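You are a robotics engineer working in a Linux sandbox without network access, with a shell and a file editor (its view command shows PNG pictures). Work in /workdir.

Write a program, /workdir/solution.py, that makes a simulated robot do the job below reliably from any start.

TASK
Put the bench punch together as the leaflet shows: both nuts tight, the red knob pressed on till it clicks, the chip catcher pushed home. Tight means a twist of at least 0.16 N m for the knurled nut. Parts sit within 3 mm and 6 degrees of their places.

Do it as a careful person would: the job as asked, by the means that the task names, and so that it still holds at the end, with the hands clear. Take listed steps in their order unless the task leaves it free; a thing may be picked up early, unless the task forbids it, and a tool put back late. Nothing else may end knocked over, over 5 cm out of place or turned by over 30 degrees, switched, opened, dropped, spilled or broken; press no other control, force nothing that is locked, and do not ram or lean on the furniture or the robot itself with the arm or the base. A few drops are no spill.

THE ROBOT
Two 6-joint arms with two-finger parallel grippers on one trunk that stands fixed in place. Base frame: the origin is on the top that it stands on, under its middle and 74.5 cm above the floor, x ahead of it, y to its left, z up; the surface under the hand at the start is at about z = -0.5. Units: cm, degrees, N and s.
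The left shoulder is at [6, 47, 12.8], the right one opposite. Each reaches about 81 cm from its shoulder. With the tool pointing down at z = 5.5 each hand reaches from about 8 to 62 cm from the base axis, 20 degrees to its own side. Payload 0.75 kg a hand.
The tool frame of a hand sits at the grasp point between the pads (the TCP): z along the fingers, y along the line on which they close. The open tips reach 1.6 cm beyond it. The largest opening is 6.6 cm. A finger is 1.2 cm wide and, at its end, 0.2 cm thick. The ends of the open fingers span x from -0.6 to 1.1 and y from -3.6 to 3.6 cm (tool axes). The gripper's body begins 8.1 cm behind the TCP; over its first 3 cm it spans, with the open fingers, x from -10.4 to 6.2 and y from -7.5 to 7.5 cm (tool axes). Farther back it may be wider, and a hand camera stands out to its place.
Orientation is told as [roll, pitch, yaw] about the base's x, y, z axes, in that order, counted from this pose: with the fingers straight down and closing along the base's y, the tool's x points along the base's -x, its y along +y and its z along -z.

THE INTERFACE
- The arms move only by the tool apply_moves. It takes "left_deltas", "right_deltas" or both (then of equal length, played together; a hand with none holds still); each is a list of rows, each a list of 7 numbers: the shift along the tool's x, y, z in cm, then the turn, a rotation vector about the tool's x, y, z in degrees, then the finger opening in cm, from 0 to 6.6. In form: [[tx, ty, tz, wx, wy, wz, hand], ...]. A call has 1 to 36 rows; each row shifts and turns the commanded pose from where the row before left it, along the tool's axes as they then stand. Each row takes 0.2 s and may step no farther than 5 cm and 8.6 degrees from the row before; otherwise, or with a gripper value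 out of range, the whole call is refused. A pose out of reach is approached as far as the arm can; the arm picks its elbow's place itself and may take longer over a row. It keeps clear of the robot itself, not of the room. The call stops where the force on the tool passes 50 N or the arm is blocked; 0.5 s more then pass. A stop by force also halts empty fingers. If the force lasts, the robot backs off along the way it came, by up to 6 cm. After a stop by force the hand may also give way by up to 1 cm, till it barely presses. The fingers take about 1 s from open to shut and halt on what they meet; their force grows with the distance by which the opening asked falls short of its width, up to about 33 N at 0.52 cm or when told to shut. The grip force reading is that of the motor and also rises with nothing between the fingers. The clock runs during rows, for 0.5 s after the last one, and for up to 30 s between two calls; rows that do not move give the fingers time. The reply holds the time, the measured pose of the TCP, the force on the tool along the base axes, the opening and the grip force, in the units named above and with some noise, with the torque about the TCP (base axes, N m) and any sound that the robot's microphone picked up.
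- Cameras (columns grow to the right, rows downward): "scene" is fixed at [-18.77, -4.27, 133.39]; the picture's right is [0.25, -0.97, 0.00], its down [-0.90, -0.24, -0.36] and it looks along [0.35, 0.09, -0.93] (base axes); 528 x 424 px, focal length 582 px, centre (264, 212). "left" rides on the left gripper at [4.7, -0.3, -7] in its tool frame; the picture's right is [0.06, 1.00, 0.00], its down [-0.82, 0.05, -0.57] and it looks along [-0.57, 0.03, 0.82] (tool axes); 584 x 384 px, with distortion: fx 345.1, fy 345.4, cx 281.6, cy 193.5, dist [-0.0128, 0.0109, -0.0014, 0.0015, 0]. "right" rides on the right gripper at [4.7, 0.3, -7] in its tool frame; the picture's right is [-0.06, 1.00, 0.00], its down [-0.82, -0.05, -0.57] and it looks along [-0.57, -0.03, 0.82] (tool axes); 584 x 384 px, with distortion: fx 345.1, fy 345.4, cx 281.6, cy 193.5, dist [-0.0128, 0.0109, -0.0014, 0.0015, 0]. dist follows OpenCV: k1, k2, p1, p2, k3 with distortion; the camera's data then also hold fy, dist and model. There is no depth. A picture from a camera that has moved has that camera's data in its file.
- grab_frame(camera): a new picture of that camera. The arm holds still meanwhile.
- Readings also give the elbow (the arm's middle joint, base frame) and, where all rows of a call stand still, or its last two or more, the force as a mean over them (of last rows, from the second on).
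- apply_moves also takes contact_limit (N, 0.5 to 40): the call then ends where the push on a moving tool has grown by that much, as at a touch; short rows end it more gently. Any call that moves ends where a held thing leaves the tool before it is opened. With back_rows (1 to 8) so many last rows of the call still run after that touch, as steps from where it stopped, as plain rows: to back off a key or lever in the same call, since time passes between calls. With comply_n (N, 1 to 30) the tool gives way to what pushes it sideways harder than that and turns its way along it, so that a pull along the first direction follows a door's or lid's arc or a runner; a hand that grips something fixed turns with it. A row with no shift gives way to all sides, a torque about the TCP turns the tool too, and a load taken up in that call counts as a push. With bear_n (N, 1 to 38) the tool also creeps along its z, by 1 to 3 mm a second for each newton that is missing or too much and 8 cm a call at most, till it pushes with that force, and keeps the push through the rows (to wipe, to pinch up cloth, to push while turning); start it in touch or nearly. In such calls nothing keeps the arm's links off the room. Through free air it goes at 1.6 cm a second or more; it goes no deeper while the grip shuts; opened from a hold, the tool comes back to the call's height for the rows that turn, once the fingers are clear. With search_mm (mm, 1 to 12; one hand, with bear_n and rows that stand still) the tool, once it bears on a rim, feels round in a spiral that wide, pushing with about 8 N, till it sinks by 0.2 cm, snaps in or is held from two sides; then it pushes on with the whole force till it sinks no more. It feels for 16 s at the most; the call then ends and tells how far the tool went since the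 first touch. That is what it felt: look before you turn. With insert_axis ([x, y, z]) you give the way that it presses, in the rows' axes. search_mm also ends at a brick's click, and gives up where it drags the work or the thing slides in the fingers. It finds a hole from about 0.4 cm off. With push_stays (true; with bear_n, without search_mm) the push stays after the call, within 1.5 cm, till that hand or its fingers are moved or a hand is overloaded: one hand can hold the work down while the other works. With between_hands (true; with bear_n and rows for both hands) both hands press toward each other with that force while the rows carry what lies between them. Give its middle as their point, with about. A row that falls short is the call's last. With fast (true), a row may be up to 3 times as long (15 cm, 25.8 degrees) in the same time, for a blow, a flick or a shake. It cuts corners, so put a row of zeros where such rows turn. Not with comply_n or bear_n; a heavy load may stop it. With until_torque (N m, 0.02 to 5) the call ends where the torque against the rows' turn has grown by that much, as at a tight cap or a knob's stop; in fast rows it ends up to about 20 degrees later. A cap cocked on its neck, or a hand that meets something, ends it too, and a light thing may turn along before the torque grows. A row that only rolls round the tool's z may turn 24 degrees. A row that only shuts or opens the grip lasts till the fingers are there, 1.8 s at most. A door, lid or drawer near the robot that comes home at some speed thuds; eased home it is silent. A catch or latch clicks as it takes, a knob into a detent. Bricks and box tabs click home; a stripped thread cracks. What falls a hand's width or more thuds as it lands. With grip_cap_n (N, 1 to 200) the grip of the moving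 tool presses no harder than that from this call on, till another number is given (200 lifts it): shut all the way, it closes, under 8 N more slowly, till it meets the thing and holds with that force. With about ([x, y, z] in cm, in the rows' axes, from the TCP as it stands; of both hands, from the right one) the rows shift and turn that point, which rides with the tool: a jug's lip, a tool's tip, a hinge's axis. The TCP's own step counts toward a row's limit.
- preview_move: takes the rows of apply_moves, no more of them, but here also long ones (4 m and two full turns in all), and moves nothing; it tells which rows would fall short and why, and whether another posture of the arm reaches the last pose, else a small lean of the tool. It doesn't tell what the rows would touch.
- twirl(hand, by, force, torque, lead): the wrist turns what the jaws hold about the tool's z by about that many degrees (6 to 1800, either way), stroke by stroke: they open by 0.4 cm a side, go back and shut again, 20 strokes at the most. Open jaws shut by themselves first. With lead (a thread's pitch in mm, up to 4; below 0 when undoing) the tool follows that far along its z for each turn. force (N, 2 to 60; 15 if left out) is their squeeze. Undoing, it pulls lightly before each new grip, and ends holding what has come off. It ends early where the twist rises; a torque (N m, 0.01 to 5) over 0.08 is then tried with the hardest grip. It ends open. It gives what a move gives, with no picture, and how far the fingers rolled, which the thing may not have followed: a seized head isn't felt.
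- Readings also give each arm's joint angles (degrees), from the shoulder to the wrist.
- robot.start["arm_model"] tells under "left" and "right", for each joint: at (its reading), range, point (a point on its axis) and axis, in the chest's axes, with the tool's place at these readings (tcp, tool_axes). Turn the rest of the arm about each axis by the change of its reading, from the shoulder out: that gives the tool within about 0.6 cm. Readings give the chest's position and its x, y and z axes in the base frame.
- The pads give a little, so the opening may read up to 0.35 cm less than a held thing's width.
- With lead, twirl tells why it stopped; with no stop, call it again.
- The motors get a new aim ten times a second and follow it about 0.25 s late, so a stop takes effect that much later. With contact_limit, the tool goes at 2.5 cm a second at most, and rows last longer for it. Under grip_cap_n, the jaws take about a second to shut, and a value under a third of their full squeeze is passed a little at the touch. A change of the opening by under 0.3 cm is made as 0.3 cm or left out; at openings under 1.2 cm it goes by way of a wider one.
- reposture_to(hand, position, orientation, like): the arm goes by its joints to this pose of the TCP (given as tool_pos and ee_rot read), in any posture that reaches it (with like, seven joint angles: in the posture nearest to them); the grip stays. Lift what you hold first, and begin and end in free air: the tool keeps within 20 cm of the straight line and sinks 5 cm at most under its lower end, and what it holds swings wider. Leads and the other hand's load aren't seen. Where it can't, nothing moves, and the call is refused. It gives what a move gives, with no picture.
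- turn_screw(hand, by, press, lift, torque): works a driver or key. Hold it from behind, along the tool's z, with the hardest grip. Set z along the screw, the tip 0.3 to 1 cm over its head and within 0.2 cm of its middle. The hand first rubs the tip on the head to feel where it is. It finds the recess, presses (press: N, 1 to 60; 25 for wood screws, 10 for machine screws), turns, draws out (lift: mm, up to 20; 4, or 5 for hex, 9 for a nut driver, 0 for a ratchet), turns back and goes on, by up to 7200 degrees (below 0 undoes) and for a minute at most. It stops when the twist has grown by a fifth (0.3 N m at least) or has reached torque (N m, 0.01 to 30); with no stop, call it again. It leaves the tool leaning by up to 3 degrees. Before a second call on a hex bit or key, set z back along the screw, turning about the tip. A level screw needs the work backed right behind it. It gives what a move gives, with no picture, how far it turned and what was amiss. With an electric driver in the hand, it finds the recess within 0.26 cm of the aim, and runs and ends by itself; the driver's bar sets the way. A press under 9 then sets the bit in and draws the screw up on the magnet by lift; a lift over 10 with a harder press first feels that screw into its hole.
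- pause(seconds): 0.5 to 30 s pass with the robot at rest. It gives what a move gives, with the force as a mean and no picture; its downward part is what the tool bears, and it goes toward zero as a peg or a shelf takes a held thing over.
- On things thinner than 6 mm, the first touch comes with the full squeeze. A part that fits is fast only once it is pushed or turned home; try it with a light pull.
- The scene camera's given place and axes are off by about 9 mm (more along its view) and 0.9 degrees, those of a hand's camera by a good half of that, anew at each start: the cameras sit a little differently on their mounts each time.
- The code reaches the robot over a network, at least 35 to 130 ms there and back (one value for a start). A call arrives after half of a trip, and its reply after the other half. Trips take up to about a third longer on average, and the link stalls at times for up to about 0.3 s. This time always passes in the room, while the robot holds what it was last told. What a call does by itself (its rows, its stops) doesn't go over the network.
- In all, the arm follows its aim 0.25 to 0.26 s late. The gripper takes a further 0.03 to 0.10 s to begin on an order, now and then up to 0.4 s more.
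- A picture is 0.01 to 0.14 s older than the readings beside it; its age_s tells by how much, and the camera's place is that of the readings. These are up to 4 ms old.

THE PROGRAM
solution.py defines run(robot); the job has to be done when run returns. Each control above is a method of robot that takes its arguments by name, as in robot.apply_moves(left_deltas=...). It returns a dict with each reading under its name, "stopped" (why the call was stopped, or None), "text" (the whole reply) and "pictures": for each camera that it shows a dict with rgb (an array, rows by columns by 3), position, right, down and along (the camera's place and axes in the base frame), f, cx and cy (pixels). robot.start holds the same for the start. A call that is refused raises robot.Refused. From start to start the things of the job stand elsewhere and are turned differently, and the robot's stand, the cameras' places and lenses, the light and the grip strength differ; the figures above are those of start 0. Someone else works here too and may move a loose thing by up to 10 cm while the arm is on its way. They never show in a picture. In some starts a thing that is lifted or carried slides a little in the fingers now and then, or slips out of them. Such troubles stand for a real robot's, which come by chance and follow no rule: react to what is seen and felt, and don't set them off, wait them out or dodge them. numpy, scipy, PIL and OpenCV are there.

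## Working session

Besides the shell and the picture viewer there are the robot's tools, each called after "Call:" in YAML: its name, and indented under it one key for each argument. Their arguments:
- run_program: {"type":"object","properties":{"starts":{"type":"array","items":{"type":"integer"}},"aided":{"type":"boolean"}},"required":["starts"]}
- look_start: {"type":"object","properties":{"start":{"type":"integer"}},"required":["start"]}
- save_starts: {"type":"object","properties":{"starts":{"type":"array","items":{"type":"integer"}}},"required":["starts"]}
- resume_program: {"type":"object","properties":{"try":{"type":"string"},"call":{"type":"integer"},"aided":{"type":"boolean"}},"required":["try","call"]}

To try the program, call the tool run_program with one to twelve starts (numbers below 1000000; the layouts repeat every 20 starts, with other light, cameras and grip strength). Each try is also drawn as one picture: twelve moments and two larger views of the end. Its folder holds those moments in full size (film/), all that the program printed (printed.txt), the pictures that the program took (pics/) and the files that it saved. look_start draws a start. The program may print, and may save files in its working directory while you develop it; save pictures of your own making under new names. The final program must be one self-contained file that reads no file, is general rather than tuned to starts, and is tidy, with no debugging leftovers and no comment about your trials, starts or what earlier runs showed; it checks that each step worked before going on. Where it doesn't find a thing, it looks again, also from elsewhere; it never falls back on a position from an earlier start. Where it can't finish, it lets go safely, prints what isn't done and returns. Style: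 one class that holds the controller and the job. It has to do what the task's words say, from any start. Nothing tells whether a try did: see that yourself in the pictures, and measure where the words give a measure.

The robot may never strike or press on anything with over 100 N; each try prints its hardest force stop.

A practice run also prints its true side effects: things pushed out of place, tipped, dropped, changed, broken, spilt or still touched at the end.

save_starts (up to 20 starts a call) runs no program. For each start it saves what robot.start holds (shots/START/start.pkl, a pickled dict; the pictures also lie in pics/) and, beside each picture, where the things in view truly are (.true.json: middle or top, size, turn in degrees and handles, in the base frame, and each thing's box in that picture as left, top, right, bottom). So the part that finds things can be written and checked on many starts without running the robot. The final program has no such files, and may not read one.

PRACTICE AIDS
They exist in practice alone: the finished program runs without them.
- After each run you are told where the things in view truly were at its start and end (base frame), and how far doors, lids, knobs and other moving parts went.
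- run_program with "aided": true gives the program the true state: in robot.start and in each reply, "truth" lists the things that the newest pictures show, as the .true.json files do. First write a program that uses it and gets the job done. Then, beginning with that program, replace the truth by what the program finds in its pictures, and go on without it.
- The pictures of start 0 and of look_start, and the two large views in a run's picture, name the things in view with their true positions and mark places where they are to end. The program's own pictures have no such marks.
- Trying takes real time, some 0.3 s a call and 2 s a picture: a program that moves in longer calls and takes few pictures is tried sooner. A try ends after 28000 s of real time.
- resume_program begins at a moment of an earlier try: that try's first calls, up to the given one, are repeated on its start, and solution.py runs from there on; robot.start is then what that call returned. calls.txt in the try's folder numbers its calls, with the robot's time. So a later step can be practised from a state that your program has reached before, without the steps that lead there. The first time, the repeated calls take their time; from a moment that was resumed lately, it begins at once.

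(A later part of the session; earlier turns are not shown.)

```bash
cd /workdir && cat src/g_see.py
```

```text
    # ------------------------------------------------------------------------ looking

    def look(self, hand):
        picture = self.robot.grab_frame(camera=hand.name)["pictures"][hand.name]
        view = make_view(picture)
        view.hand, view.read = hand, inverse(hand.chain, camera_pose(picture) @ hand.told_mount)
        view.load = self.load_of(hand)
        if view.read is None:
            view.read = hand.read
        mask_fingers(view, hand.finger_mount, hand.width)
        return view

    def camera(self, view):
        """The pose of the bench in a view's camera frame."""
        if view.hand is None:
            return view.fixed
        return view.hand.mount @ inv(forward(view.hand.chain, view.read + view.hand.offsets))

    def stance(self, hand, point, lean, roll, spin):
        """An orientation of the tool at a point: leaning away from the shoulder and sideways, spun about itself."""
        return turn(EZ, heading(point - hand.chain.shoulder)) @ turn(EX, roll) @ turn(EY, 180 - lean) @ turn(EZ, spin)

    def effort(self, hand, joints):
        return np.abs(joints - self.joints(hand)).max() / 100

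    def look_at(self, hand, point, distance, cost, ignore=()):
        """Take a picture of a point from the free place with the least cost(line of sight, tool pose), if any."""
        options, lens = [], inv(hand.mount)
        for angles in itertools.product((-10, 5, 20, 35, 50), (-20, 0, 20), range(-160, 161, 20)):
            pose = self.stance(hand, point, *angles)
            pose = shift(point - apply(pose @ lens, EZ * distance)) @ pose
            joints = self.solve(hand, pose)
            if joints is not None:
                options.append((cost((pose @ lens)[:3, 2], pose) + self.effort(hand, joints), joints, pose @ lens))
        for _, joints, eye in sorted(options, key=lambda option: option[0]):
            sight_line = point + np.outer(np.arange(2.5, distance, 0.5), -eye[:3, 2])
            if (self.room_at(sight_line, ignore).min() > 0.3
                    and self.clearances(hand, [joints], hand.width, self.load_of(hand)).min() > TRAVEL_GAP
                    and self.route(hand, joints) is not None and not self.fouls_stand(hand, joints, OPEN)):
                self.travel(hand, joints)
                return [self.look(hand)]
        return []

    def fit(self, thing, views, pose, spread, reaches=(8, 5, 3, 2, 2), pivot=None):
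        """Fit a thing to the views; spread counts along the axes of the pivot, or else along the thing's own."""
        pivot, sightings = pose if pivot is None else pivot, []
        for view in views:
            camera = self.camera(view)
            view.blockers = [(other, inv(camera @ other.pose)) for other in self.things if other.pose is not None]
            if view.load:
                view.blockers.append((view.load[0], inv(view.hand.mount @ view.load[1])))
            sightings.append((view, thing, camera, inv(pivot) @ pose))
            if thing is self.base:
                sightings += [(view, rider, camera, inv(pivot) @ pose @ STEPS[rider.step].seat)
                              for rider in self.all_of("guide", "bar") if rider.step is not None]
        found = fit_pose(pivot, sightings, spread, reaches)
        found.kind, found.pose = thing.kind, found.pose @ inv(pivot) @ pose
        found.merit = found.count * (1 - 0.4 / max(found.share, 0.01)) * thing.shape.spacing * (1 + 0.4 * (thing.kind == "spring"))
        return found

    def match(self, shape, views, poses, offsets, blur, detail=70):
        """Try each pose at all offsets; returns (score, pose at its best offset) with the best first."""
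        cameras, ranking = [self.camera(view) for view in views], []
        for pose in poses:
            sums, counts = np.zeros((2, len(offsets)))
            for view, camera in zip(views, cameras):
                placed, steps = camera @ pose, offsets @ camera[:3, :3].T
                middles = apply(placed, shape.middle) + steps
                ahead = np.all(np.abs(middles[:, :2]) < middles[:, 2:] * [0.85, 0.6] + norm(shape.high - shape.middle), axis=1)
                if not ahead.any():
                    continue
                points, tangents = outline(shape, apply(inv(placed), -steps[ahead].mean(0)))
                if len(points):
                    chosen = np.linspace(0, len(points) - 1, detail).astype(int)
                    fits, seen = match_shifts(view, apply(placed, points[chosen]), tangents[chosen] @ placed[:3, :3].T,
                                              steps[ahead], blur)
                    sums[ahead] += fits
                    counts[ahead] += seen
            scores = sums / (counts + 0.5 * detail * np.sqrt(len(views)) + 1)
            ranking.append((scores.max(), shift(offsets[scores.argmax()]) @ pose))
        return sorted(ranking, key=lambda entry: -entry[0])

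    # ------------------------------------------------------------------------ calibration

    def calibrate_mount(self, hand):
        """Find where the camera really sits from the fingers in its picture."""
        fingers, view = finger_edges(hand.width), make_view(self.robot.start["pictures"][hand.name])
        told, offsets = hand.told_mount, lattice(span(1.6, 0.08), span(1.6, 0.08), span(2.4, 0.2))
        fits, _ = match_shifts(view, apply(told, fingers.shape.points[::3]),
                               fingers.shape.tangents[::3] @ told[:3, :3].T, offsets, 2.5)
        hand.mount = hand.finger_mount = fit_pose(shift(offsets[fits.argmax()]) @ told,
                                                  [(view, fingers, np.eye(4), np.eye(4))], [0.4] * 3 + [0.3] * 3).pose

    def sight(self, thing, view, guesses, reaches=(10, 6, 4, 3, 2, 2)):
        """Note where one picture shows a fixture, as a clue to the errors of the joints' readings."""
        self.sightings = [old for old in self.sightings if old.read is not view.read or old.thing is not thing]
        found = max((self.fit(thing, [view], guess, [1.5] * 3 + [4] * 3, reaches) for guess in guesses),
                    key=lambda fit: fit.count * fit.share)
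        if found.share > 0.45 and found.count > 70:
            noise = found.covariance + np.diag([0.05] * 3 + [0.15] * 3) ** 2
            self.sightings.append(Record(thing=thing, hand=view.hand, read=view.read, seen=self.camera(view) @ found.pose,
                                         whiten=inv(np.linalg.cholesky(noise))))
            if thing.pose is None:
                thing.pose = self.on_table(found.pose)

    def adjust(self):
        """Solve for the joint offsets, camera mounts, table height and fixture poses that explain all sightings."""
        fixtures = self.all_of(*FIXTURES)
        spread = np.r_[np.tile([2.0] * 6 + [0.05] * 3 + [0.3] * 3, 2), 1.0, [100.0] * 3 * len(fixtures)]
        for tolerance in (100, 30, 10, 4, 4, 4):
            strayed = np.hstack([np.r_[hand.offsets, to_twist(inv(hand.finger_mount) @ hand.mount)] for hand in self.hands]
                                + [self.table + 0.5, np.zeros(3 * len(fixtures))])
            slopes, gaps = [np.diag(1 / spread)], [-strayed / spread]
            for sighting in self.sightings:
                hand, pose = sighting.hand, sighting.thing.pose
                *frames, tool = link_frames(hand.chain, sighting.read + hand.offsets)
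                slope, arm, place = np.zeros((6, len(spread))), 12 * (hand is self.hands[1]), 25 + 3 * FIXTURES.index(sighting.thing.kind)
                for joint, (link, axis) in enumerate(zip(frames, JOINT_AXES)):
                    slope[:, arm + joint] = -adjoint(inv(pose) @ link)[:, 3 + axis]
                slope[:, arm + 6:arm + 12] = adjoint(inv(pose) @ tool)
                slope[[2, 0, 1, 5], [24, place, place + 1, place + 2]] = 1
                gap = sighting.whiten @ to_twist(inv(hand.mount @ inv(tool) @ pose) @ sighting.seen)
                sighting.error = norm(gap)
                weight = (1 + (sighting.error / tolerance) ** 2) ** -0.5
                slopes.append(weight * sighting.whiten @ slope)
                gaps.append(weight * gap)
            step = np.linalg.lstsq(np.vstack(slopes), np.hstack(gaps), rcond=None)[0]
            for hand, change in zip(self.hands, step[:24].reshape(2, 12)):
                hand.offsets, hand.mount = hand.offsets + change[:6], hand.mount @ from_twist(change[6:])
            self.table += step[24]
            for thing, (x, y, yaw) in zip(fixtures, step[25:].reshape(-1, 3)):
                if thing.pose is not None:
                    thing.pose = thing.pose @ from_twist([x, y, step[24], 0, 0, yaw])

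    def calibrate_arm(self, hand):
        """Look at the base from many sides and learn from it how far the joints are from their readings."""
        base, middle, views = self.base, np.array([28, 0, self.table]), []
        for distance, *angles in ((38, 25, 0, 150), (29, 20, 20, 100), (30, 5, 0, 40), (34, 5, -20, -20),
                                  (26, 25, 20, -80), (24, 40, -15, -150)):
            point = middle if base.pose is None else apply(base.pose, EZ * DECK_Z)
            wish = self.stance(hand, point, *np.multiply(angles, (1, -SIDES[hand.name], -SIDES[hand.name])))
            for view in self.look_at(hand, point, distance, lambda _, pose: 9 * norm((pose - wish)[:3, :3]), [base]):
                if base.pose is None:
                    poses, reach = [shift(middle) @ turn(EZ, yaw) for yaw in range(0, 360, 5)], 16
                else:
                    poses, reach = [base.pose @ turn(EZ, yaw) for yaw in span(12, 4)], 6
                ranking = self.match(base.shape, [view], poses, lattice(span(reach, 0.5), span(reach, 0.5)), 3, 200)
                self.sight(base, view, [pose for _, pose in ranking[:reach // 2]])
                self.adjust()
                views.append(view)
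        if base.pose is None:
            raise RuntimeError("the base was not found")
        for view in views:
            self.sight(base, view, [base.pose], (5, 3, 2, 2))
        self.adjust()
        log("calibrated", hand.name, hand.offsets, self.table, np.array([s.error for s in self.sightings]))  #dbg
        return views

    # ------------------------------------------------------------------------ finding things

    def floor_at(self, points):
        """The height of what lies under each point: the table, a board, the base or a flat part."""
        heights = np.full(len(points), self.table)
        for thing in self.all_of(*FIXTURES, *FLAT):
            if thing.pose is not None:
                local = apply(inv(thing.pose), np.c_[points[:, :2], heights])[:, :2]
                for box in thing.shape.boxes:
                    inside = np.all((local > box[:2, 0]) & (local < box[:2, 1]), axis=1)
                    top = local @ thing.pose[2, :2] + thing.pose[2, 2] * box[2, 1] + thing.pose[2, 3]
                    heights = np.where(inside, np.maximum(heights, top), heights)
        return heights

    def views_of(self, point, views, most):
        """The views that show a point best: near, and with its surroundings in the picture."""
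        ranking = []
        for view in views:
            local = apply(self.camera(view), point + lattice(span(1.5, 1.5), span(1.5, 1.5)))
            view.blockers = [(thing, inv(self.camera(view) @ thing.pose))
                             for thing in self.all_of("base", "leaflet") if thing.pose is not None]
            ranking.append((in_sight(view, local).mean() ** 2 / norm(local[4]), view))
        return [view for worth, view in sorted(ranking, key=lambda entry: -entry[0])[:most] if worth > 0.008]

    def warmth(self, points, views):
        """How much redder than blue the views show each point: near 1 for yellow and red, 0 for grey."""
        sums, counts = np.zeros((2, len(points)))
        for view in views:
            local, view.blockers = apply(self.camera(view), points), []
            red, _, blue = np.float32(sample(view.rgb, project(view, local))).T
            seen = in_sight(view, local)
            sums, counts = sums + seen * (red - blue) / (red + 10), counts + seen
        return sums / np.maximum(counts, 1)

    def find_leaflet(self, views):
        """Find the leaflet that stands behind the work, so that the arms keep clear of it."""
        leaflet = self.all_of("leaflet")[0]
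        poses = [turn(EZ, yaw - 90) @ turn(EX, 61) for yaw in span(30, 2)]
        offsets = lattice(np.arange(32, 66, 0.6), span(36, 0.6), [self.table + 0.4])
        best = max((self.fit(leaflet, views, pose, [0.5] * 3 + [1] * 3)
                    for _, pose in self.match(leaflet.shape, views, poses, offsets, 4, 150)[:5]), key=lambda fit: fit.merit)
        log("leaflet", best.share, best.merit, best.pose[:3, 3])  #dbg
        if best.merit > max(10, leaflet.merit):
            leaflet.pose, leaflet.merit = best.pose, best.merit

    def strange_edges(self, view, opaque):
        """For each pixel: direction and curl of the edges that no known thing explains, and whether the bench shows."""
        camera, view.blockers = self.camera(view), []
        known = [thing for thing in self.things if thing.pose is not None]
        rows, columns = np.indices(view.free.shape)[:, 2::4, 2::4]
        rays = np.c_[columns.ravel(), rows.ravel(), np.ones(rows.size)] @ inv(view.lens).T * 90
        clear = np.uint8(apply(inv(camera), unit(rays) * 46)[:, 2] < self.table)
        for thing in [Record(kind="stand", shape=STAND, pose=np.eye(4))] + known:
            if thing.kind in ("stand", "leaflet", *opaque):
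                back = inv(camera @ thing.pose)
                clear[hidden_by(thing.shape, apply(back, rays), back[:3, 3], 1.5 if thing.kind == "leaflet" else 0.35)] = 0
        free = view.free * cv2.resize(clear.reshape(rows.shape), view.free.shape[::-1])
        edges = np.float32(edge_field(view, 0)) * free[..., None]
        for thing in known:
            for pixel in visible_edges(view, thing, camera @ thing.pose)[1]:
                cv2.circle(edges, np.round(pixel).astype(int).tolist(), 5, (0, 0), -1)
        strength = norm(edges, axis=2, keepdims=True)
        spread = cv2.GaussianBlur(np.dstack([edges, strength]) * strength ** 2 / 1e4, (0, 0), 9)
        curl = spread[..., 2] - norm(spread[..., :2], axis=2)
        return np.dstack([cv2.GaussianBlur(edges, (0, 0), 5) * 12, (curl - np.median(curl)) * free, free])

    def overviews(self, views, heights, opaque=SOLID):
        """The strange edges of all views merged as if seen from far above, once for each height over the table."""
        downward = frame(np.c_[-EY, -EX, -EZ], [30, 0, 1000 + self.table])
        lens, totals = np.array([[4000, 0, 240], [0, 4000, 128], [0, 0, 1.0]]), np.zeros((len(heights), 256, 480, 4))
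        for view in views:
            edges, link = self.strange_edges(view, opaque), self.camera(view) @ downward
            edges[..., :2] = edges[..., :2] @ turn(EZ, 2 * heading([link[0, 0] + link[1, 1], link[1, 0] - link[0, 1]]))[:2, :2]
            for total, height in zip(totals, heights):
                warp = view.lens @ (link[:3, :3] @ inv(lens) * (1000 - height) + np.outer(link[:3, 3], EZ))
                total += cv2.warpPerspective(edges, warp, (480, 256), flags=cv2.WARP_INVERSE_MAP)
        rows, columns = np.indices((256, 480)).reshape(2, -1)
        points = apply(downward, np.c_[columns, rows, np.ones(len(rows))] @ inv(lens).T * 1000)
        return [Record(hand=None, fixed=inv(downward), lens=lens, points=points,
                       fields={1: np.int16(np.dstack([2 * mean[..., :2] * (mean[..., 3:] > 0), np.ones((256, 480))]))},
                       density=cv2.GaussianBlur(mean[..., 2], (0, 0), 1.5).ravel())
                for mean in totals / (totals[..., 3:] + 0.7)]

    def settle_flat(self, thing, views, pose):
        """The best fit of a board or a flat part near a pose; a part may lean on something."""
        free, views = thing.kind in FLAT, self.views_of(pose[:3, 3], views, 6)
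        offsets = lattice(span(2.4, 0.3), span(1.2, 0.3), span(1.2 * free, 0.3)) @ pose[:3, :3].T
        poses = [pose @ about(thing.shape.middle, turn(EX, roll) @ turn(EY, pitch))
                 for roll in span(30 * free, 10) for pitch in span(4 * free, 4)]
        guesses = [pose] + [guess for _, guess in self.match(thing.shape, views, poses, offsets, 3, 100)[:3]]
        spread = [1] * 3 + [0.2 + 6 * free] * 2 + [4]
        best = max((self.fit(thing, views, guess, spread) for guess in guesses), key=lambda fit: fit.merit)
        if thing.kind == "catcher":
            guesses = [best.pose @ shift(nudge) @ about(1.135 * EY, turn(EZ, yaw))
                       for yaw in (0, 180) for nudge in (0 * EZ, *0.2 * np.eye(3), *-0.2 * np.eye(3))]
            best = max((self.fit(thing, views, guess, spread, (4, 3, 2, 2)) for guess in guesses), key=lambda fit: fit.merit)
        return best

    def find_flat(self, thing, views):
        """Search the views for a board or a flat part, anywhere and turned any way."""
        thing.pose, top, ranking, fits = None, np.median(thing.shape.boxes[:1 + 3 * (thing.kind == "catcher"), 2, 1]), [], []
        lifts = np.array([0.0] if thing.kind in BOARDS else [0, 0.8, 1.7])
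        turns = [turn(EZ, yaw) for yaw in range(0, 180 if thing.kind in ("bar", "guide") else 360, 3)]
        offsets = lattice(np.arange(8, 58, 0.7), span(56, 0.7), [self.table])
        if thing.kind in FLAT:
            offsets = offsets[(self.warmth(offsets + 2 * EZ, views) > 0.4) == (thing.kind == "bar")]
        for lift, overview in zip(lifts, self.overviews(views, lifts + top)):
            ranking += self.match(thing.shape, [overview], turns, offsets + lift * EZ, 1, 80)
        while ranking and len(fits) < 6:
            _, pose = max(ranking, key=lambda entry: entry[0])
            ranking = [entry for entry in ranking if norm((entry[1] - pose)[:2] * [10, 0, 0, 1]) > 1.5]
            fits.append(self.settle_flat(thing, views, pose))
            fits[-1].merit *= fits[-1].pose[2, 3] > self.table - 0.4
        best = max(fits, key=lambda fit: fit.merit)
        log("flat", thing.kind, best.share, np.array([f.merit for f in fits]), best.pose[:3, 3])  #dbg
        if best.merit > 10:
            thing.pose = best.pose

    def identify(self, views, spot):
        """The best fit of any round part, lying in any way, to what the views show at a spot."""
        views, fits = self.views_of(spot, views, 4), []
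        if not views:
            return None
        floors = np.unique(np.round(self.floor_at(spot + lattice(span(1.6, 0.8), span(1.6, 0.8))), 1))[:3]
        blur = 2 if norm(apply(self.camera(views[0]), spot)) > 20 else 3
        for kind, rests in RESTS.items():
            part, steps = make_thing(kind), span(1.6, 0.2) * (1.5 if kind == "knob" else 1)
            offsets = lattice(spot[0] + steps, spot[1] + steps, floors)
            poses = [resting(part.shape, turn(EZ, 360 * i / count) @ turn(EY, tilt)) for tilt, count in rests for i in range(count)]
            for _, pose in self.match(part.shape, views, poses, offsets, blur, 48)[:4]:
                fits.append(self.fit(part, views, pose, [0.5] * 3 + [10, 10, 0.01], (6, 4, 3, 2, 2)))
        fits.sort(key=lambda fit: -fit.merit)
        dbg.fits = fits  #dbg
        return fits[0]

    def gather(self, views, opaque=SOLID):
        """Add to the known things the round parts that the views show where edges curl for no known reason."""
        tried = [np.zeros(3)]
        for _ in range(4):
            overviews = self.overviews(views, (0.8, 1.8, 3.0) if opaque is SOLID else (1.8, 4.0, 6.5), opaque)
            points, density = overviews[0].points, np.max([overview.density for overview in overviews], axis=0)
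            density *= (points[:, 0] > 1) & (cdist(points, tried).min(1) > 1.3)
            for _ in range(7):
                if density.max() < 1.2 or sum(part.merit > SURE for part in self.all_of(*ROUND)) >= ROUND_PARTS:
                    return
                tried.append(points[density.argmax()])
                found = self.identify(views, np.r_[tried[-1][:2], self.floor_at(tried[-1][None]) + 1])
                log("spot", density.max(), tried[-1][:2], found and (found.kind, round(found.merit), round(float(found.share), 2)))  #dbg
                density *= norm(points - tried[-1], axis=1) > 3.2
                if found and found.merit > SURE / 2:
                    self.note(make_thing(found.kind, found.pose, found.merit))

    def note(self, part):
        """Keep a newly seen round part in mind; of two that would fill the same room, the surer one stays."""
        core = 0.8 * part.shape.points + 0.2 * part.shape.middle
        rivals = [other for other in self.all_of(*ROUND) if other.pose is not None and other is not part
                  and distance_to(other.shape, apply(inv(other.pose) @ part.pose, core)).min() < 0]
        if all(rival.merit < part.merit for rival in rivals):
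            self.forget(part, *rivals)
            self.things.append(part)

    def forget(self, *parts):
        self.things = [thing for thing in self.things if not any(thing is part for part in parts)]

    def survey(self, hand, places, facing=0):
        """Pictures from above of the places (x, y), if need be with the camera facing a given way along x."""
        self.park(self.other(hand))
        hand.opening = OPEN
        return [view for x, y in places for view in self.look_at(
            hand, np.array([x, y, self.table]), 29, lambda sight, _: 6 * abs(sight[2] + 0.9) - 4 * facing * sight[0],
            self.all_of(*BOARDS, *SOLID))]

    def learn_bench(self):
        """Calibrate both arms and find out where everything lies."""
        views = []
        for hand in self.hands:
            self.calibrate_mount(hand)
        for hand in self.hands:
            self.park(self.other(hand))
            self.find_leaflet(self.calibrate_arm(hand))
            views += self.survey(hand, SURVEY * [1, SIDES[hand.name]])
        for view in views:
            self.sight(self.base, view, [self.base.pose])
        self.adjust()
        for kind in ("parts board", "bar", "catcher", "bar board", "guide"):
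            self.find_flat(self.all_of(kind)[0], views)
        for reaches in ((10, 6, 4, 3, 2, 2), (4, 3, 2)):
            for board in self.lying(*BOARDS):
                board.pose = self.on_table(board.pose)
                for view in views:
                    self.sight(board, view, [board.pose], reaches)
            self.adjust()
        for part in self.lying(*FLAT):
            part.pose = self.fit(part, self.views_of(part.pose[:3, 3], views, 5), part.pose, [0.5] * 3 + [3] * 3).pose
        log("bench", self.hands[0].offsets, self.hands[1].offsets, self.table, self.base.pose[:2, 3], heading(self.base.pose[:, 0]))  #dbg
        self.sightings = []
        self.gather(views)

    def lying(self, *kinds):
        """The things of these kinds that lie loose at a known place."""
        return [thing for thing in self.all_of(*kinds) if thing.pose is not None and thing.step is None]

    def on_table(self, pose):
        return shift(pose[:2, 3], self.table) @ turn(EZ, heading(pose[:3, 0]))

    def nearer_hand(self, point):
        return min(self.hands, key=lambda hand: norm(hand.chain.shoulder - point) + 0.5 * norm(self.tool(hand)[:3, 3] - point))

    def close_view(self, hand, part, views):
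        """One more picture of a part from near by, from a side that the views do not show yet."""
        sights = [inv(self.camera(view))[:3, 2] for view in views]
        self.park(self.other(hand))
        hand.opening = OPEN
        return self.look_at(hand, middle_of(part), 24 if part.kind in FLAT else 15, lambda sight, _: (
            3 * abs(sight[2] + 0.75) + 5 * sum(max(0, sight @ other - 0.7) for other in sights)), [part])

    def inspect(self, part):
        """Look at a loose part until it is plain what it is and how it lies; False if it is not there."""
        spot, pose, kind, views, found = middle_of(part), part.pose, part.kind, [], None
        for count in range(1, 5):
            views += self.close_view(self.nearer_hand(spot), part, views)
            if count > 1:
                part.pose = None
                found = self.settle_flat(part, views, pose) if kind in FLAT else self.identify(views, spot)
                part.pose = pose
                if found and (found.merit > 11 or found.merit < count):
                    break
        log("inspect", kind, len(views), *((found.kind, found.share, found.merit, "tilt", angle_between(found.pose[:3, 2], EZ), found.pose[:3, 3], (found.pose - pose)[:3, 3]) if found else ()))  #dbg
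        if not found or found.merit < 7:
            self.lose(part, spot)
            return False
        part.kind, part.shape, part.pose, part.merit = found.kind, SHAPES[found.kind], found.pose, SURE + 2 * found.merit
        if kind in ROUND:
            self.note(part)
        return part.kind == kind

    def lose(self, part, spot):
        self.last_seen[part.kind], part.pose, part.step = spot, None, None
        if part.kind in ROUND:
            self.forget(part)

    def missing(self, kind):
        """How many of the parts of a kind that are still to be fitted lie at no known place."""
        return sum(STEPS[number].kind == kind for number in self.open_steps()) - len(self.lying(kind))

    def comb(self, kind, views):
        """Search the views for a missing part, and take a closer look at doubtful things."""
        if kind in FLAT:
            return self.find_flat(self.all_of(kind)[0], views)
        for opaque in (SOLID, ROUND):
            if self.missing(kind) > 0:
                self.gather(views, opaque)
                self.clear_doubts(kind)

    def clear_doubts(self, kind):
        for part in self.lying(*ROUND):
            if kind in ROUND and part.merit <= SURE and self.missing(kind) > 0:
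                self.inspect(part)

    def search(self, kind):
        """Look for a missing part: around where it was last seen, among the doubtful things, then everywhere."""
        spot = self.last_seen.pop(kind, None)
        if spot is not None and self.missing(kind) > 0:
            self.comb(kind, self.survey(self.nearer_hand(spot), spot[:2] + [(0, 0), (-7, -7), (-7, 7), (7, 7), (7, -7)]))
        if not self.lying(kind):
            self.clear_doubts(kind)
        for facing in (1, -1):
            if not self.lying(kind):
                self.comb(kind, [view for hand in self.hands
                                 for view in self.survey(hand, WIDE_SURVEY * [1, SIDES[hand.name]], facing)])
        if not self.lying(kind):
            raise RuntimeError("no %s was found" % kind)

    def track_base(self, views, reach=1.5):
        """Follow the base, which slides easily; returns its pose as these views show it."""
        base, steps = self.base, span(reach, 0.08 + reach / 40)
        poses = [base.pose @ turn(EZ, yaw) for yaw in span(4 * reach, 1.5 + reach / 6)]
        guesses = [pose for _, pose in self.match(base.shape, views, poses, lattice(steps, steps), 3, 400)[:2]]
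        stayed, *moved = [self.fit(base, views, guess, [0.15, 0.15, 0.06, 0.3, 0.3, 0.5]) for guess in [base.pose] + guesses]
        found = max(moved + [stayed], key=lambda fit: max(1.15 * fit.merit + 3, 11) if fit is stayed else fit.merit)
        log("  base", found.share, found.count, found is stayed, to_twist(inv(base.pose) @ found.pose))  #dbg
        if found.merit < -6:
            raise RuntimeError("the base is not where it was")
        if found.merit < 2:
            return base.pose
        base.pose = self.on_table(found.pose)
        for thing in self.things:
            if thing.step is not None:
                thing.pose = base.pose @ STEPS[thing.step].seat
        return found.pose
```

```bash
cd /workdir && cat src/h_hand.py
```

```text
    # ------------------------------------------------------------------------ planning grips

    def grips_for(self, part):
        """The ways in which either hand can hold a part, with what it costs to move it and to fit it so.

        A nut is best held along its axis. The catcher is best held leaning back, which leaves room for the other hand,
        and with the camera facing the slot.
        """
        pitches = {*span(140 if part.kind in ROUND else 40, 10), *span(7.5 * (part.kind == "nut"), 2.5)}
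        for hand, (point, width, spins), pitch in itertools.product(self.hands, HOLDS[part.kind], sorted(pitches)):
            twirls = part.kind == "nut" and abs(pitch) <= 10
            spheres = gripper_spheres(width + LEEWAY, inv(hand.mount)[:3, 3])
            usual = point == HOLDS[part.kind][0][0]
            handling = REGRIP / 2 + 0.6 * (not usual) + norm(hand.chain.shoulder - part.pose[:3, 3]) / 200
            fitting = twirls * (pitch / 2) ** 2 if usual and (twirls or part.kind != "nut") else np.inf
            for spin in spins:
                pose = shift(PADS * [not twirls, 1, 1]) @ turn(EY, 180 + pitch) @ turn(EZ, spin) @ inv(shift(point))
                if (distance_to(part.shape, apply(inv(pose), spheres[:, :3])) - spheres[:, 3]).min() > 0.2:
                    crowding = (part.kind == "catcher") * ((0.5 - pose[2, 1]) ** 2 * 25 + 1.5 * (pose[0, 1] > 0))
                    yield Record(hand=hand, pose=pose, width=width, handling=handling, fitting=fitting + crowding)

    def posture_cost(self, hand, tool):
        joints = self.solve(hand, tool) if tool[2, 2] < -0.58 else None
        if joints is None:
            return np.inf
        return (0.1 + (angle_between(tool[:3, 2], -EZ) / 40) ** 2 + 3 * tool[2, 1] ** 2 + 0.3 * (joints[5] / 170) ** 2
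                + sum(np.abs(joints - old).max() < 12 for old in hand.tried))

    def hold_cost(self, part, grip, tool, away):
        """How cramped it is to hold a part with the tool at a pose and to shift it by away; infinite if impossible."""
        hand = grip.hand
        path = [self.solve(hand, pose) for pose in (tool, tool @ shift(0, 0, -1.5), tool @ shift(0, 0, -3),
                                                    shift(away / 2) @ tool, shift(away) @ tool)]
        if any(joints is None for joints in path):
            return np.inf
        room = self.clearances(hand, path[:1], grip.width, ignore=[part])[0]
        if room.min() > 0:
            room = np.minimum(room, self.clearances(hand, path, grip.width + LEEWAY, ignore=[part]).min(0))
        wanted = 0.4 + 0.07 * (1.5 - gripper_spheres(grip.width, inv(hand.mount)[:3, 3])[:, 2])
        margin = min((room[:len(wanted)] / wanted).min(), room[len(wanted):].min() / 2, 1)
        stretch = max(0, 55 - min(joints[2] for joints in path)) / 20
        if margin < 0 or self.fouls_stand(hand, path[0], grip.width + LEEWAY):
            return np.inf
        return 4 * (1 - margin) ** 2 + stretch ** 2 + 20 * max(0, stretch - 1)

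    def handiest(self, part, options, away):
        """Of some ways (grip, tool pose) to hold a part, the one with the easiest posture and the most room."""
        best = (np.inf, None)
        for cost, grip, tool in sorted(((grip.fitting + self.posture_cost(grip.hand, tool), grip, tool)
                                        for grip, tool in options), key=lambda option: option[0]):
            if cost < best[0]:
                best = min(best, (cost + self.hold_cost(part, grip, tool, away), (grip, tool)), key=lambda option: option[0])
        if best[1] is None:
            raise RuntimeError("there is no room for the hand at the %s" % part.kind)
        return best[1]

    def best_turned(self, hand, poses, away):
        """Of some poses for the held part, turned in any way that leaves it looking the same, the handiest."""
        grip = Record(hand=hand, width=hand.girth, fitting=0)
        tools = [tool for pose in poses for tool in pose @ SYMMETRIES[hand.held.kind] @ inv(hand.grip)]
        return self.handiest(hand.held, [(grip, tool) for tool in tools], away)[1] @ hand.grip

    def free_places(self, part):
        """Poses on bare spots of the table where a part can be set down, to be taken anew or by the other hand."""
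        grid = lattice(np.arange(9, 44, 2), span(34, 2), [self.table])
        attitudes = [turn(EZ, yaw) @ turn(EY, 90 * (part.kind in ROUND)) for yaw in range(0, 360, 30)]
        for attitude in attitudes + [np.eye(4)] * (part.kind != "pin"):
            rest = resting(part.shape, attitude)
            points = apply(rest, part.shape.points)
            points = points[np.unique(np.round(points[:, :2] / 1.2), axis=0, return_index=True)[1]]
            room = self.room_at((grid[:, None] + points).reshape(-1, 3), [part]).reshape(len(grid), -1).min(1)
            for y in (-22, -6, 6, 22):
                worth = np.minimum(room, 5) - 0.3 * norm(grid[:, :2] - [15, y], axis=1) - 100 * (room < 1.6)
                yield shift(grid[worth.argmax()]) @ rest

    def way_out(self, step):
        """From the deepest place to which a part has to be led back to where it is first offered up."""
        return self.base.pose[:3, :3] @ (step.entry * [1, 1.1, 1] - step.short) + 1.8 * EZ

    def plan(self, part, step):
        """The first move of the easiest series that takes a part to its step's place or, with no step, to a bare spot.

        Poses of the part and grips are the nodes of a graph. Its links are first priced by posture alone, and are
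        checked for room only when they lie on the best way.
        """
        grips, links = list(self.grips_for(part)), {}
        poses = [part.pose, *self.free_places(part)] + ([self.base.pose @ shift(step.short) @ step.seat] if step else [])
        for (i, pose), (j, grip) in itertools.product(enumerate(poses), enumerate(grips, len(poses))):
            final = bool(step) and pose is poses[-1]
            extra, away = (grip.fitting, self.way_out(step)) if final else (grip.handling, LIFT)
            options = [Record(cost=extra + self.posture_cost(grip.hand, tool), tool=tool, grip=grip, away=away, final=final,
                              checked=False) for tool in pose @ SYMMETRIES[part.kind] @ inv(grip.pose) if tool[2, 2] < -0.58]
            if options:
                links[i, j] = sorted(options, key=lambda option: option.cost)
        costs = np.full((len(poses) + len(grips),) * 2, np.inf)
        for link, options in links.items():
            costs[link] = options[0].cost
        while True:
            totals, before = dijkstra(costs, directed=False, indices=0, return_predecessors=True)
            nodes = [len(poses) - 1 if step else 1 + totals[1:len(poses)].argmin()]
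            if np.isinf(totals[nodes[0]]):
                return None
            while nodes[0]:
                nodes.insert(0, before[nodes[0]])
            way = [(min(pair), max(pair)) for pair in zip(nodes, nodes[1:])]
            link = next((link for link in way[-1:] + way if not links[link][0].checked), None)
            if link is None:
                take, put = links[way[0]][0], links[way[1]][0]
                log("plan", part.kind, totals[nodes[-1]] - REGRIP / 2, *["%s%d:%.1f" % (links[l][0].grip.hand.name[0], angle_between(links[l][0].tool[:3, 2], -EZ), links[l][0].cost) for l in way], put.tool[:2, 3])  #dbg
                return Record(cost=totals[nodes[-1]], grip=take.grip, tool=take.tool, goal=put.tool @ put.grip.pose, final=put.final)
            option = links[link][0]
            option.cost, option.checked = option.cost + self.hold_cost(part, option.grip, option.tool, option.away), True
            links[link].sort(key=lambda option: option.cost)
            costs[link] = links[link][0].cost

    # ------------------------------------------------------------------------ handling

    def grasp(self, part, grip, tool):
        hand = grip.hand
        hand.tried.append(self.reach(hand, tool))
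        hand.girth, hand.opening = grip.width, grip.width + LEEWAY
        self.park(self.other(hand))
        self.travel(hand, self.reach(hand, tool @ shift(0, 0, -3)))
        found = self.fit(part, [self.look(hand)], part.pose, [0.2, 0.2, 0.02, 0.2, 0.2, 0.1 if part.kind in ROUND else 1],
                         (10, 6, 4, 2, 2), tool @ shift(PADS))
        log("  before grip", found.share, found.count, to_twist(inv(tool) @ found.pose @ inv(part.pose) @ tool))  #dbg
        if found.share < 0.3:
            raise RuntimeError("the %s is no longer where it was seen" % part.kind)
        tool = found.pose @ inv(part.pose) @ tool
        self.sneak(hand, tool, -1.5 * tool[:3, 2])
        self.set_opening(hand, 0)
        log("  gripped", part.kind, hand.width, hand.girth)  #dbg
        hand.held, hand.grip, part.pose = part, inv(self.tool(hand)) @ tool @ grip.pose, None
        if not self.has_hold(hand):
            self.let_go(hand)
            raise RuntimeError("the fingers missed the %s" % part.kind)
        return hand

    def pick(self, part, move):
        hand = self.grasp(part, move.grip, move.tool)
        self.glide(hand, shift(LIFT) @ self.tool(hand), 0.4)
        self.check_grip(hand, self.look(hand))

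    def has_hold(self, hand):
        return -0.5 < hand.width - hand.girth < 0.2

    def check_grip(self, hand, view):
        """See how the part sits between the fingers."""
        part, tool = hand.held, inv(self.camera(view)) @ hand.mount
        if not self.has_hold(hand):
            raise RuntimeError("the %s has slipped" % part.kind)
        poses = [tool @ about(PADS, turn(EY, pitch)) @ hand.grip for pitch in span(24, 4)]
        offsets = lattice(span(0.8, 0.08), span(0.16, 0.08), span(0.9, 0.1)) @ tool[:3, :3].T
        guesses = [tool @ hand.grip] + [pose for _, pose in self.match(part.shape, [view], poses, offsets, 3, 150)[:2]]
        stayed, *slid = [self.fit(part, [view], guess, [0.2, 0.1, 0.1, 1.5, 5, 1], (10, 6, 4, 2, 2), tool @ shift(PADS))
                         for guess in guesses]
        trust = 0.2 if part.kind in ("spring", "catcher") else 0.07
        found = max(slid + [stayed], key=lambda fit: fit.share * (fit.count > 0.7 * stayed.count) + trust * (fit is stayed))
        log("  in hand", part.kind, found.share, found.count, found is stayed, to_twist(inv(tool @ shift(PADS)) @ found.pose @ inv(hand.grip) @ shift(PADS)))  #dbg
        if found.share > 0.3:
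            hand.grip = inv(tool) @ found.pose

    def let_go(self, hand):
        part, hand.held, hand.bound_for = hand.held, None, []
        part.pose = self.tool(hand) @ hand.grip
        self.set_opening(hand, hand.girth + LEEWAY)
        self.glide(hand, self.tool(hand) @ shift(0, 0, -3), 0.5)

    def carry(self, hand, pose):
        self.travel(hand, self.reach(hand, pose @ inv(hand.grip)))

    def put_down(self, hand, pose):
        self.carry(hand, shift(0, 0, 2.5) @ pose)
        self.check_grip(hand, self.look(hand))
        self.glide(hand, shift(0, 0, 0.6) @ pose @ inv(hand.grip), 0.4)
        self.glide(hand, shift(0, 0, -0.15) @ pose @ inv(hand.grip), 0.1, touching=True)
        self.let_go(hand)

    def set_aside(self, part):
        move = self.inspect(part) and self.plan(part, None)
        if move:
            self.pick(part, move)
            self.put_down(move.grip.hand, move.goal)
            self.inspect(part)
        return bool(move)

    def fetch(self, step):
        """Get a part into a hand that can fit it, setting it down and taking it anew if need be."""
        part = None
        for _ in range(10):
            if part is None:
                self.search(step.kind)
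                part = min(self.lying(step.kind), key=lambda loose: (
                    norm(middle_of(loose) - self.base.pose[:3, 3]) / 10 - loose.pose[2, 2] + 5 * (loose.merit <= SURE)))
            if not self.inspect(part):
                part = None
                continue
            move = self.plan(part, step)
            if move is None:
                neighbours = [other for other in self.lying(*ROUND, *FLAT) if other is not part]
                neighbours.sort(key=lambda other: distance_to(other.shape, apply(inv(other.pose), [middle_of(part)]))[0])
                if not any(self.set_aside(other) for other in neighbours[:2]):
                    break
                continue
            self.pick(part, move)
            if move.final:
                return move.grip.hand
            self.put_down(move.grip.hand, move.goal)
        raise RuntimeError("no way was found to hold the %s" % step.kind)
```

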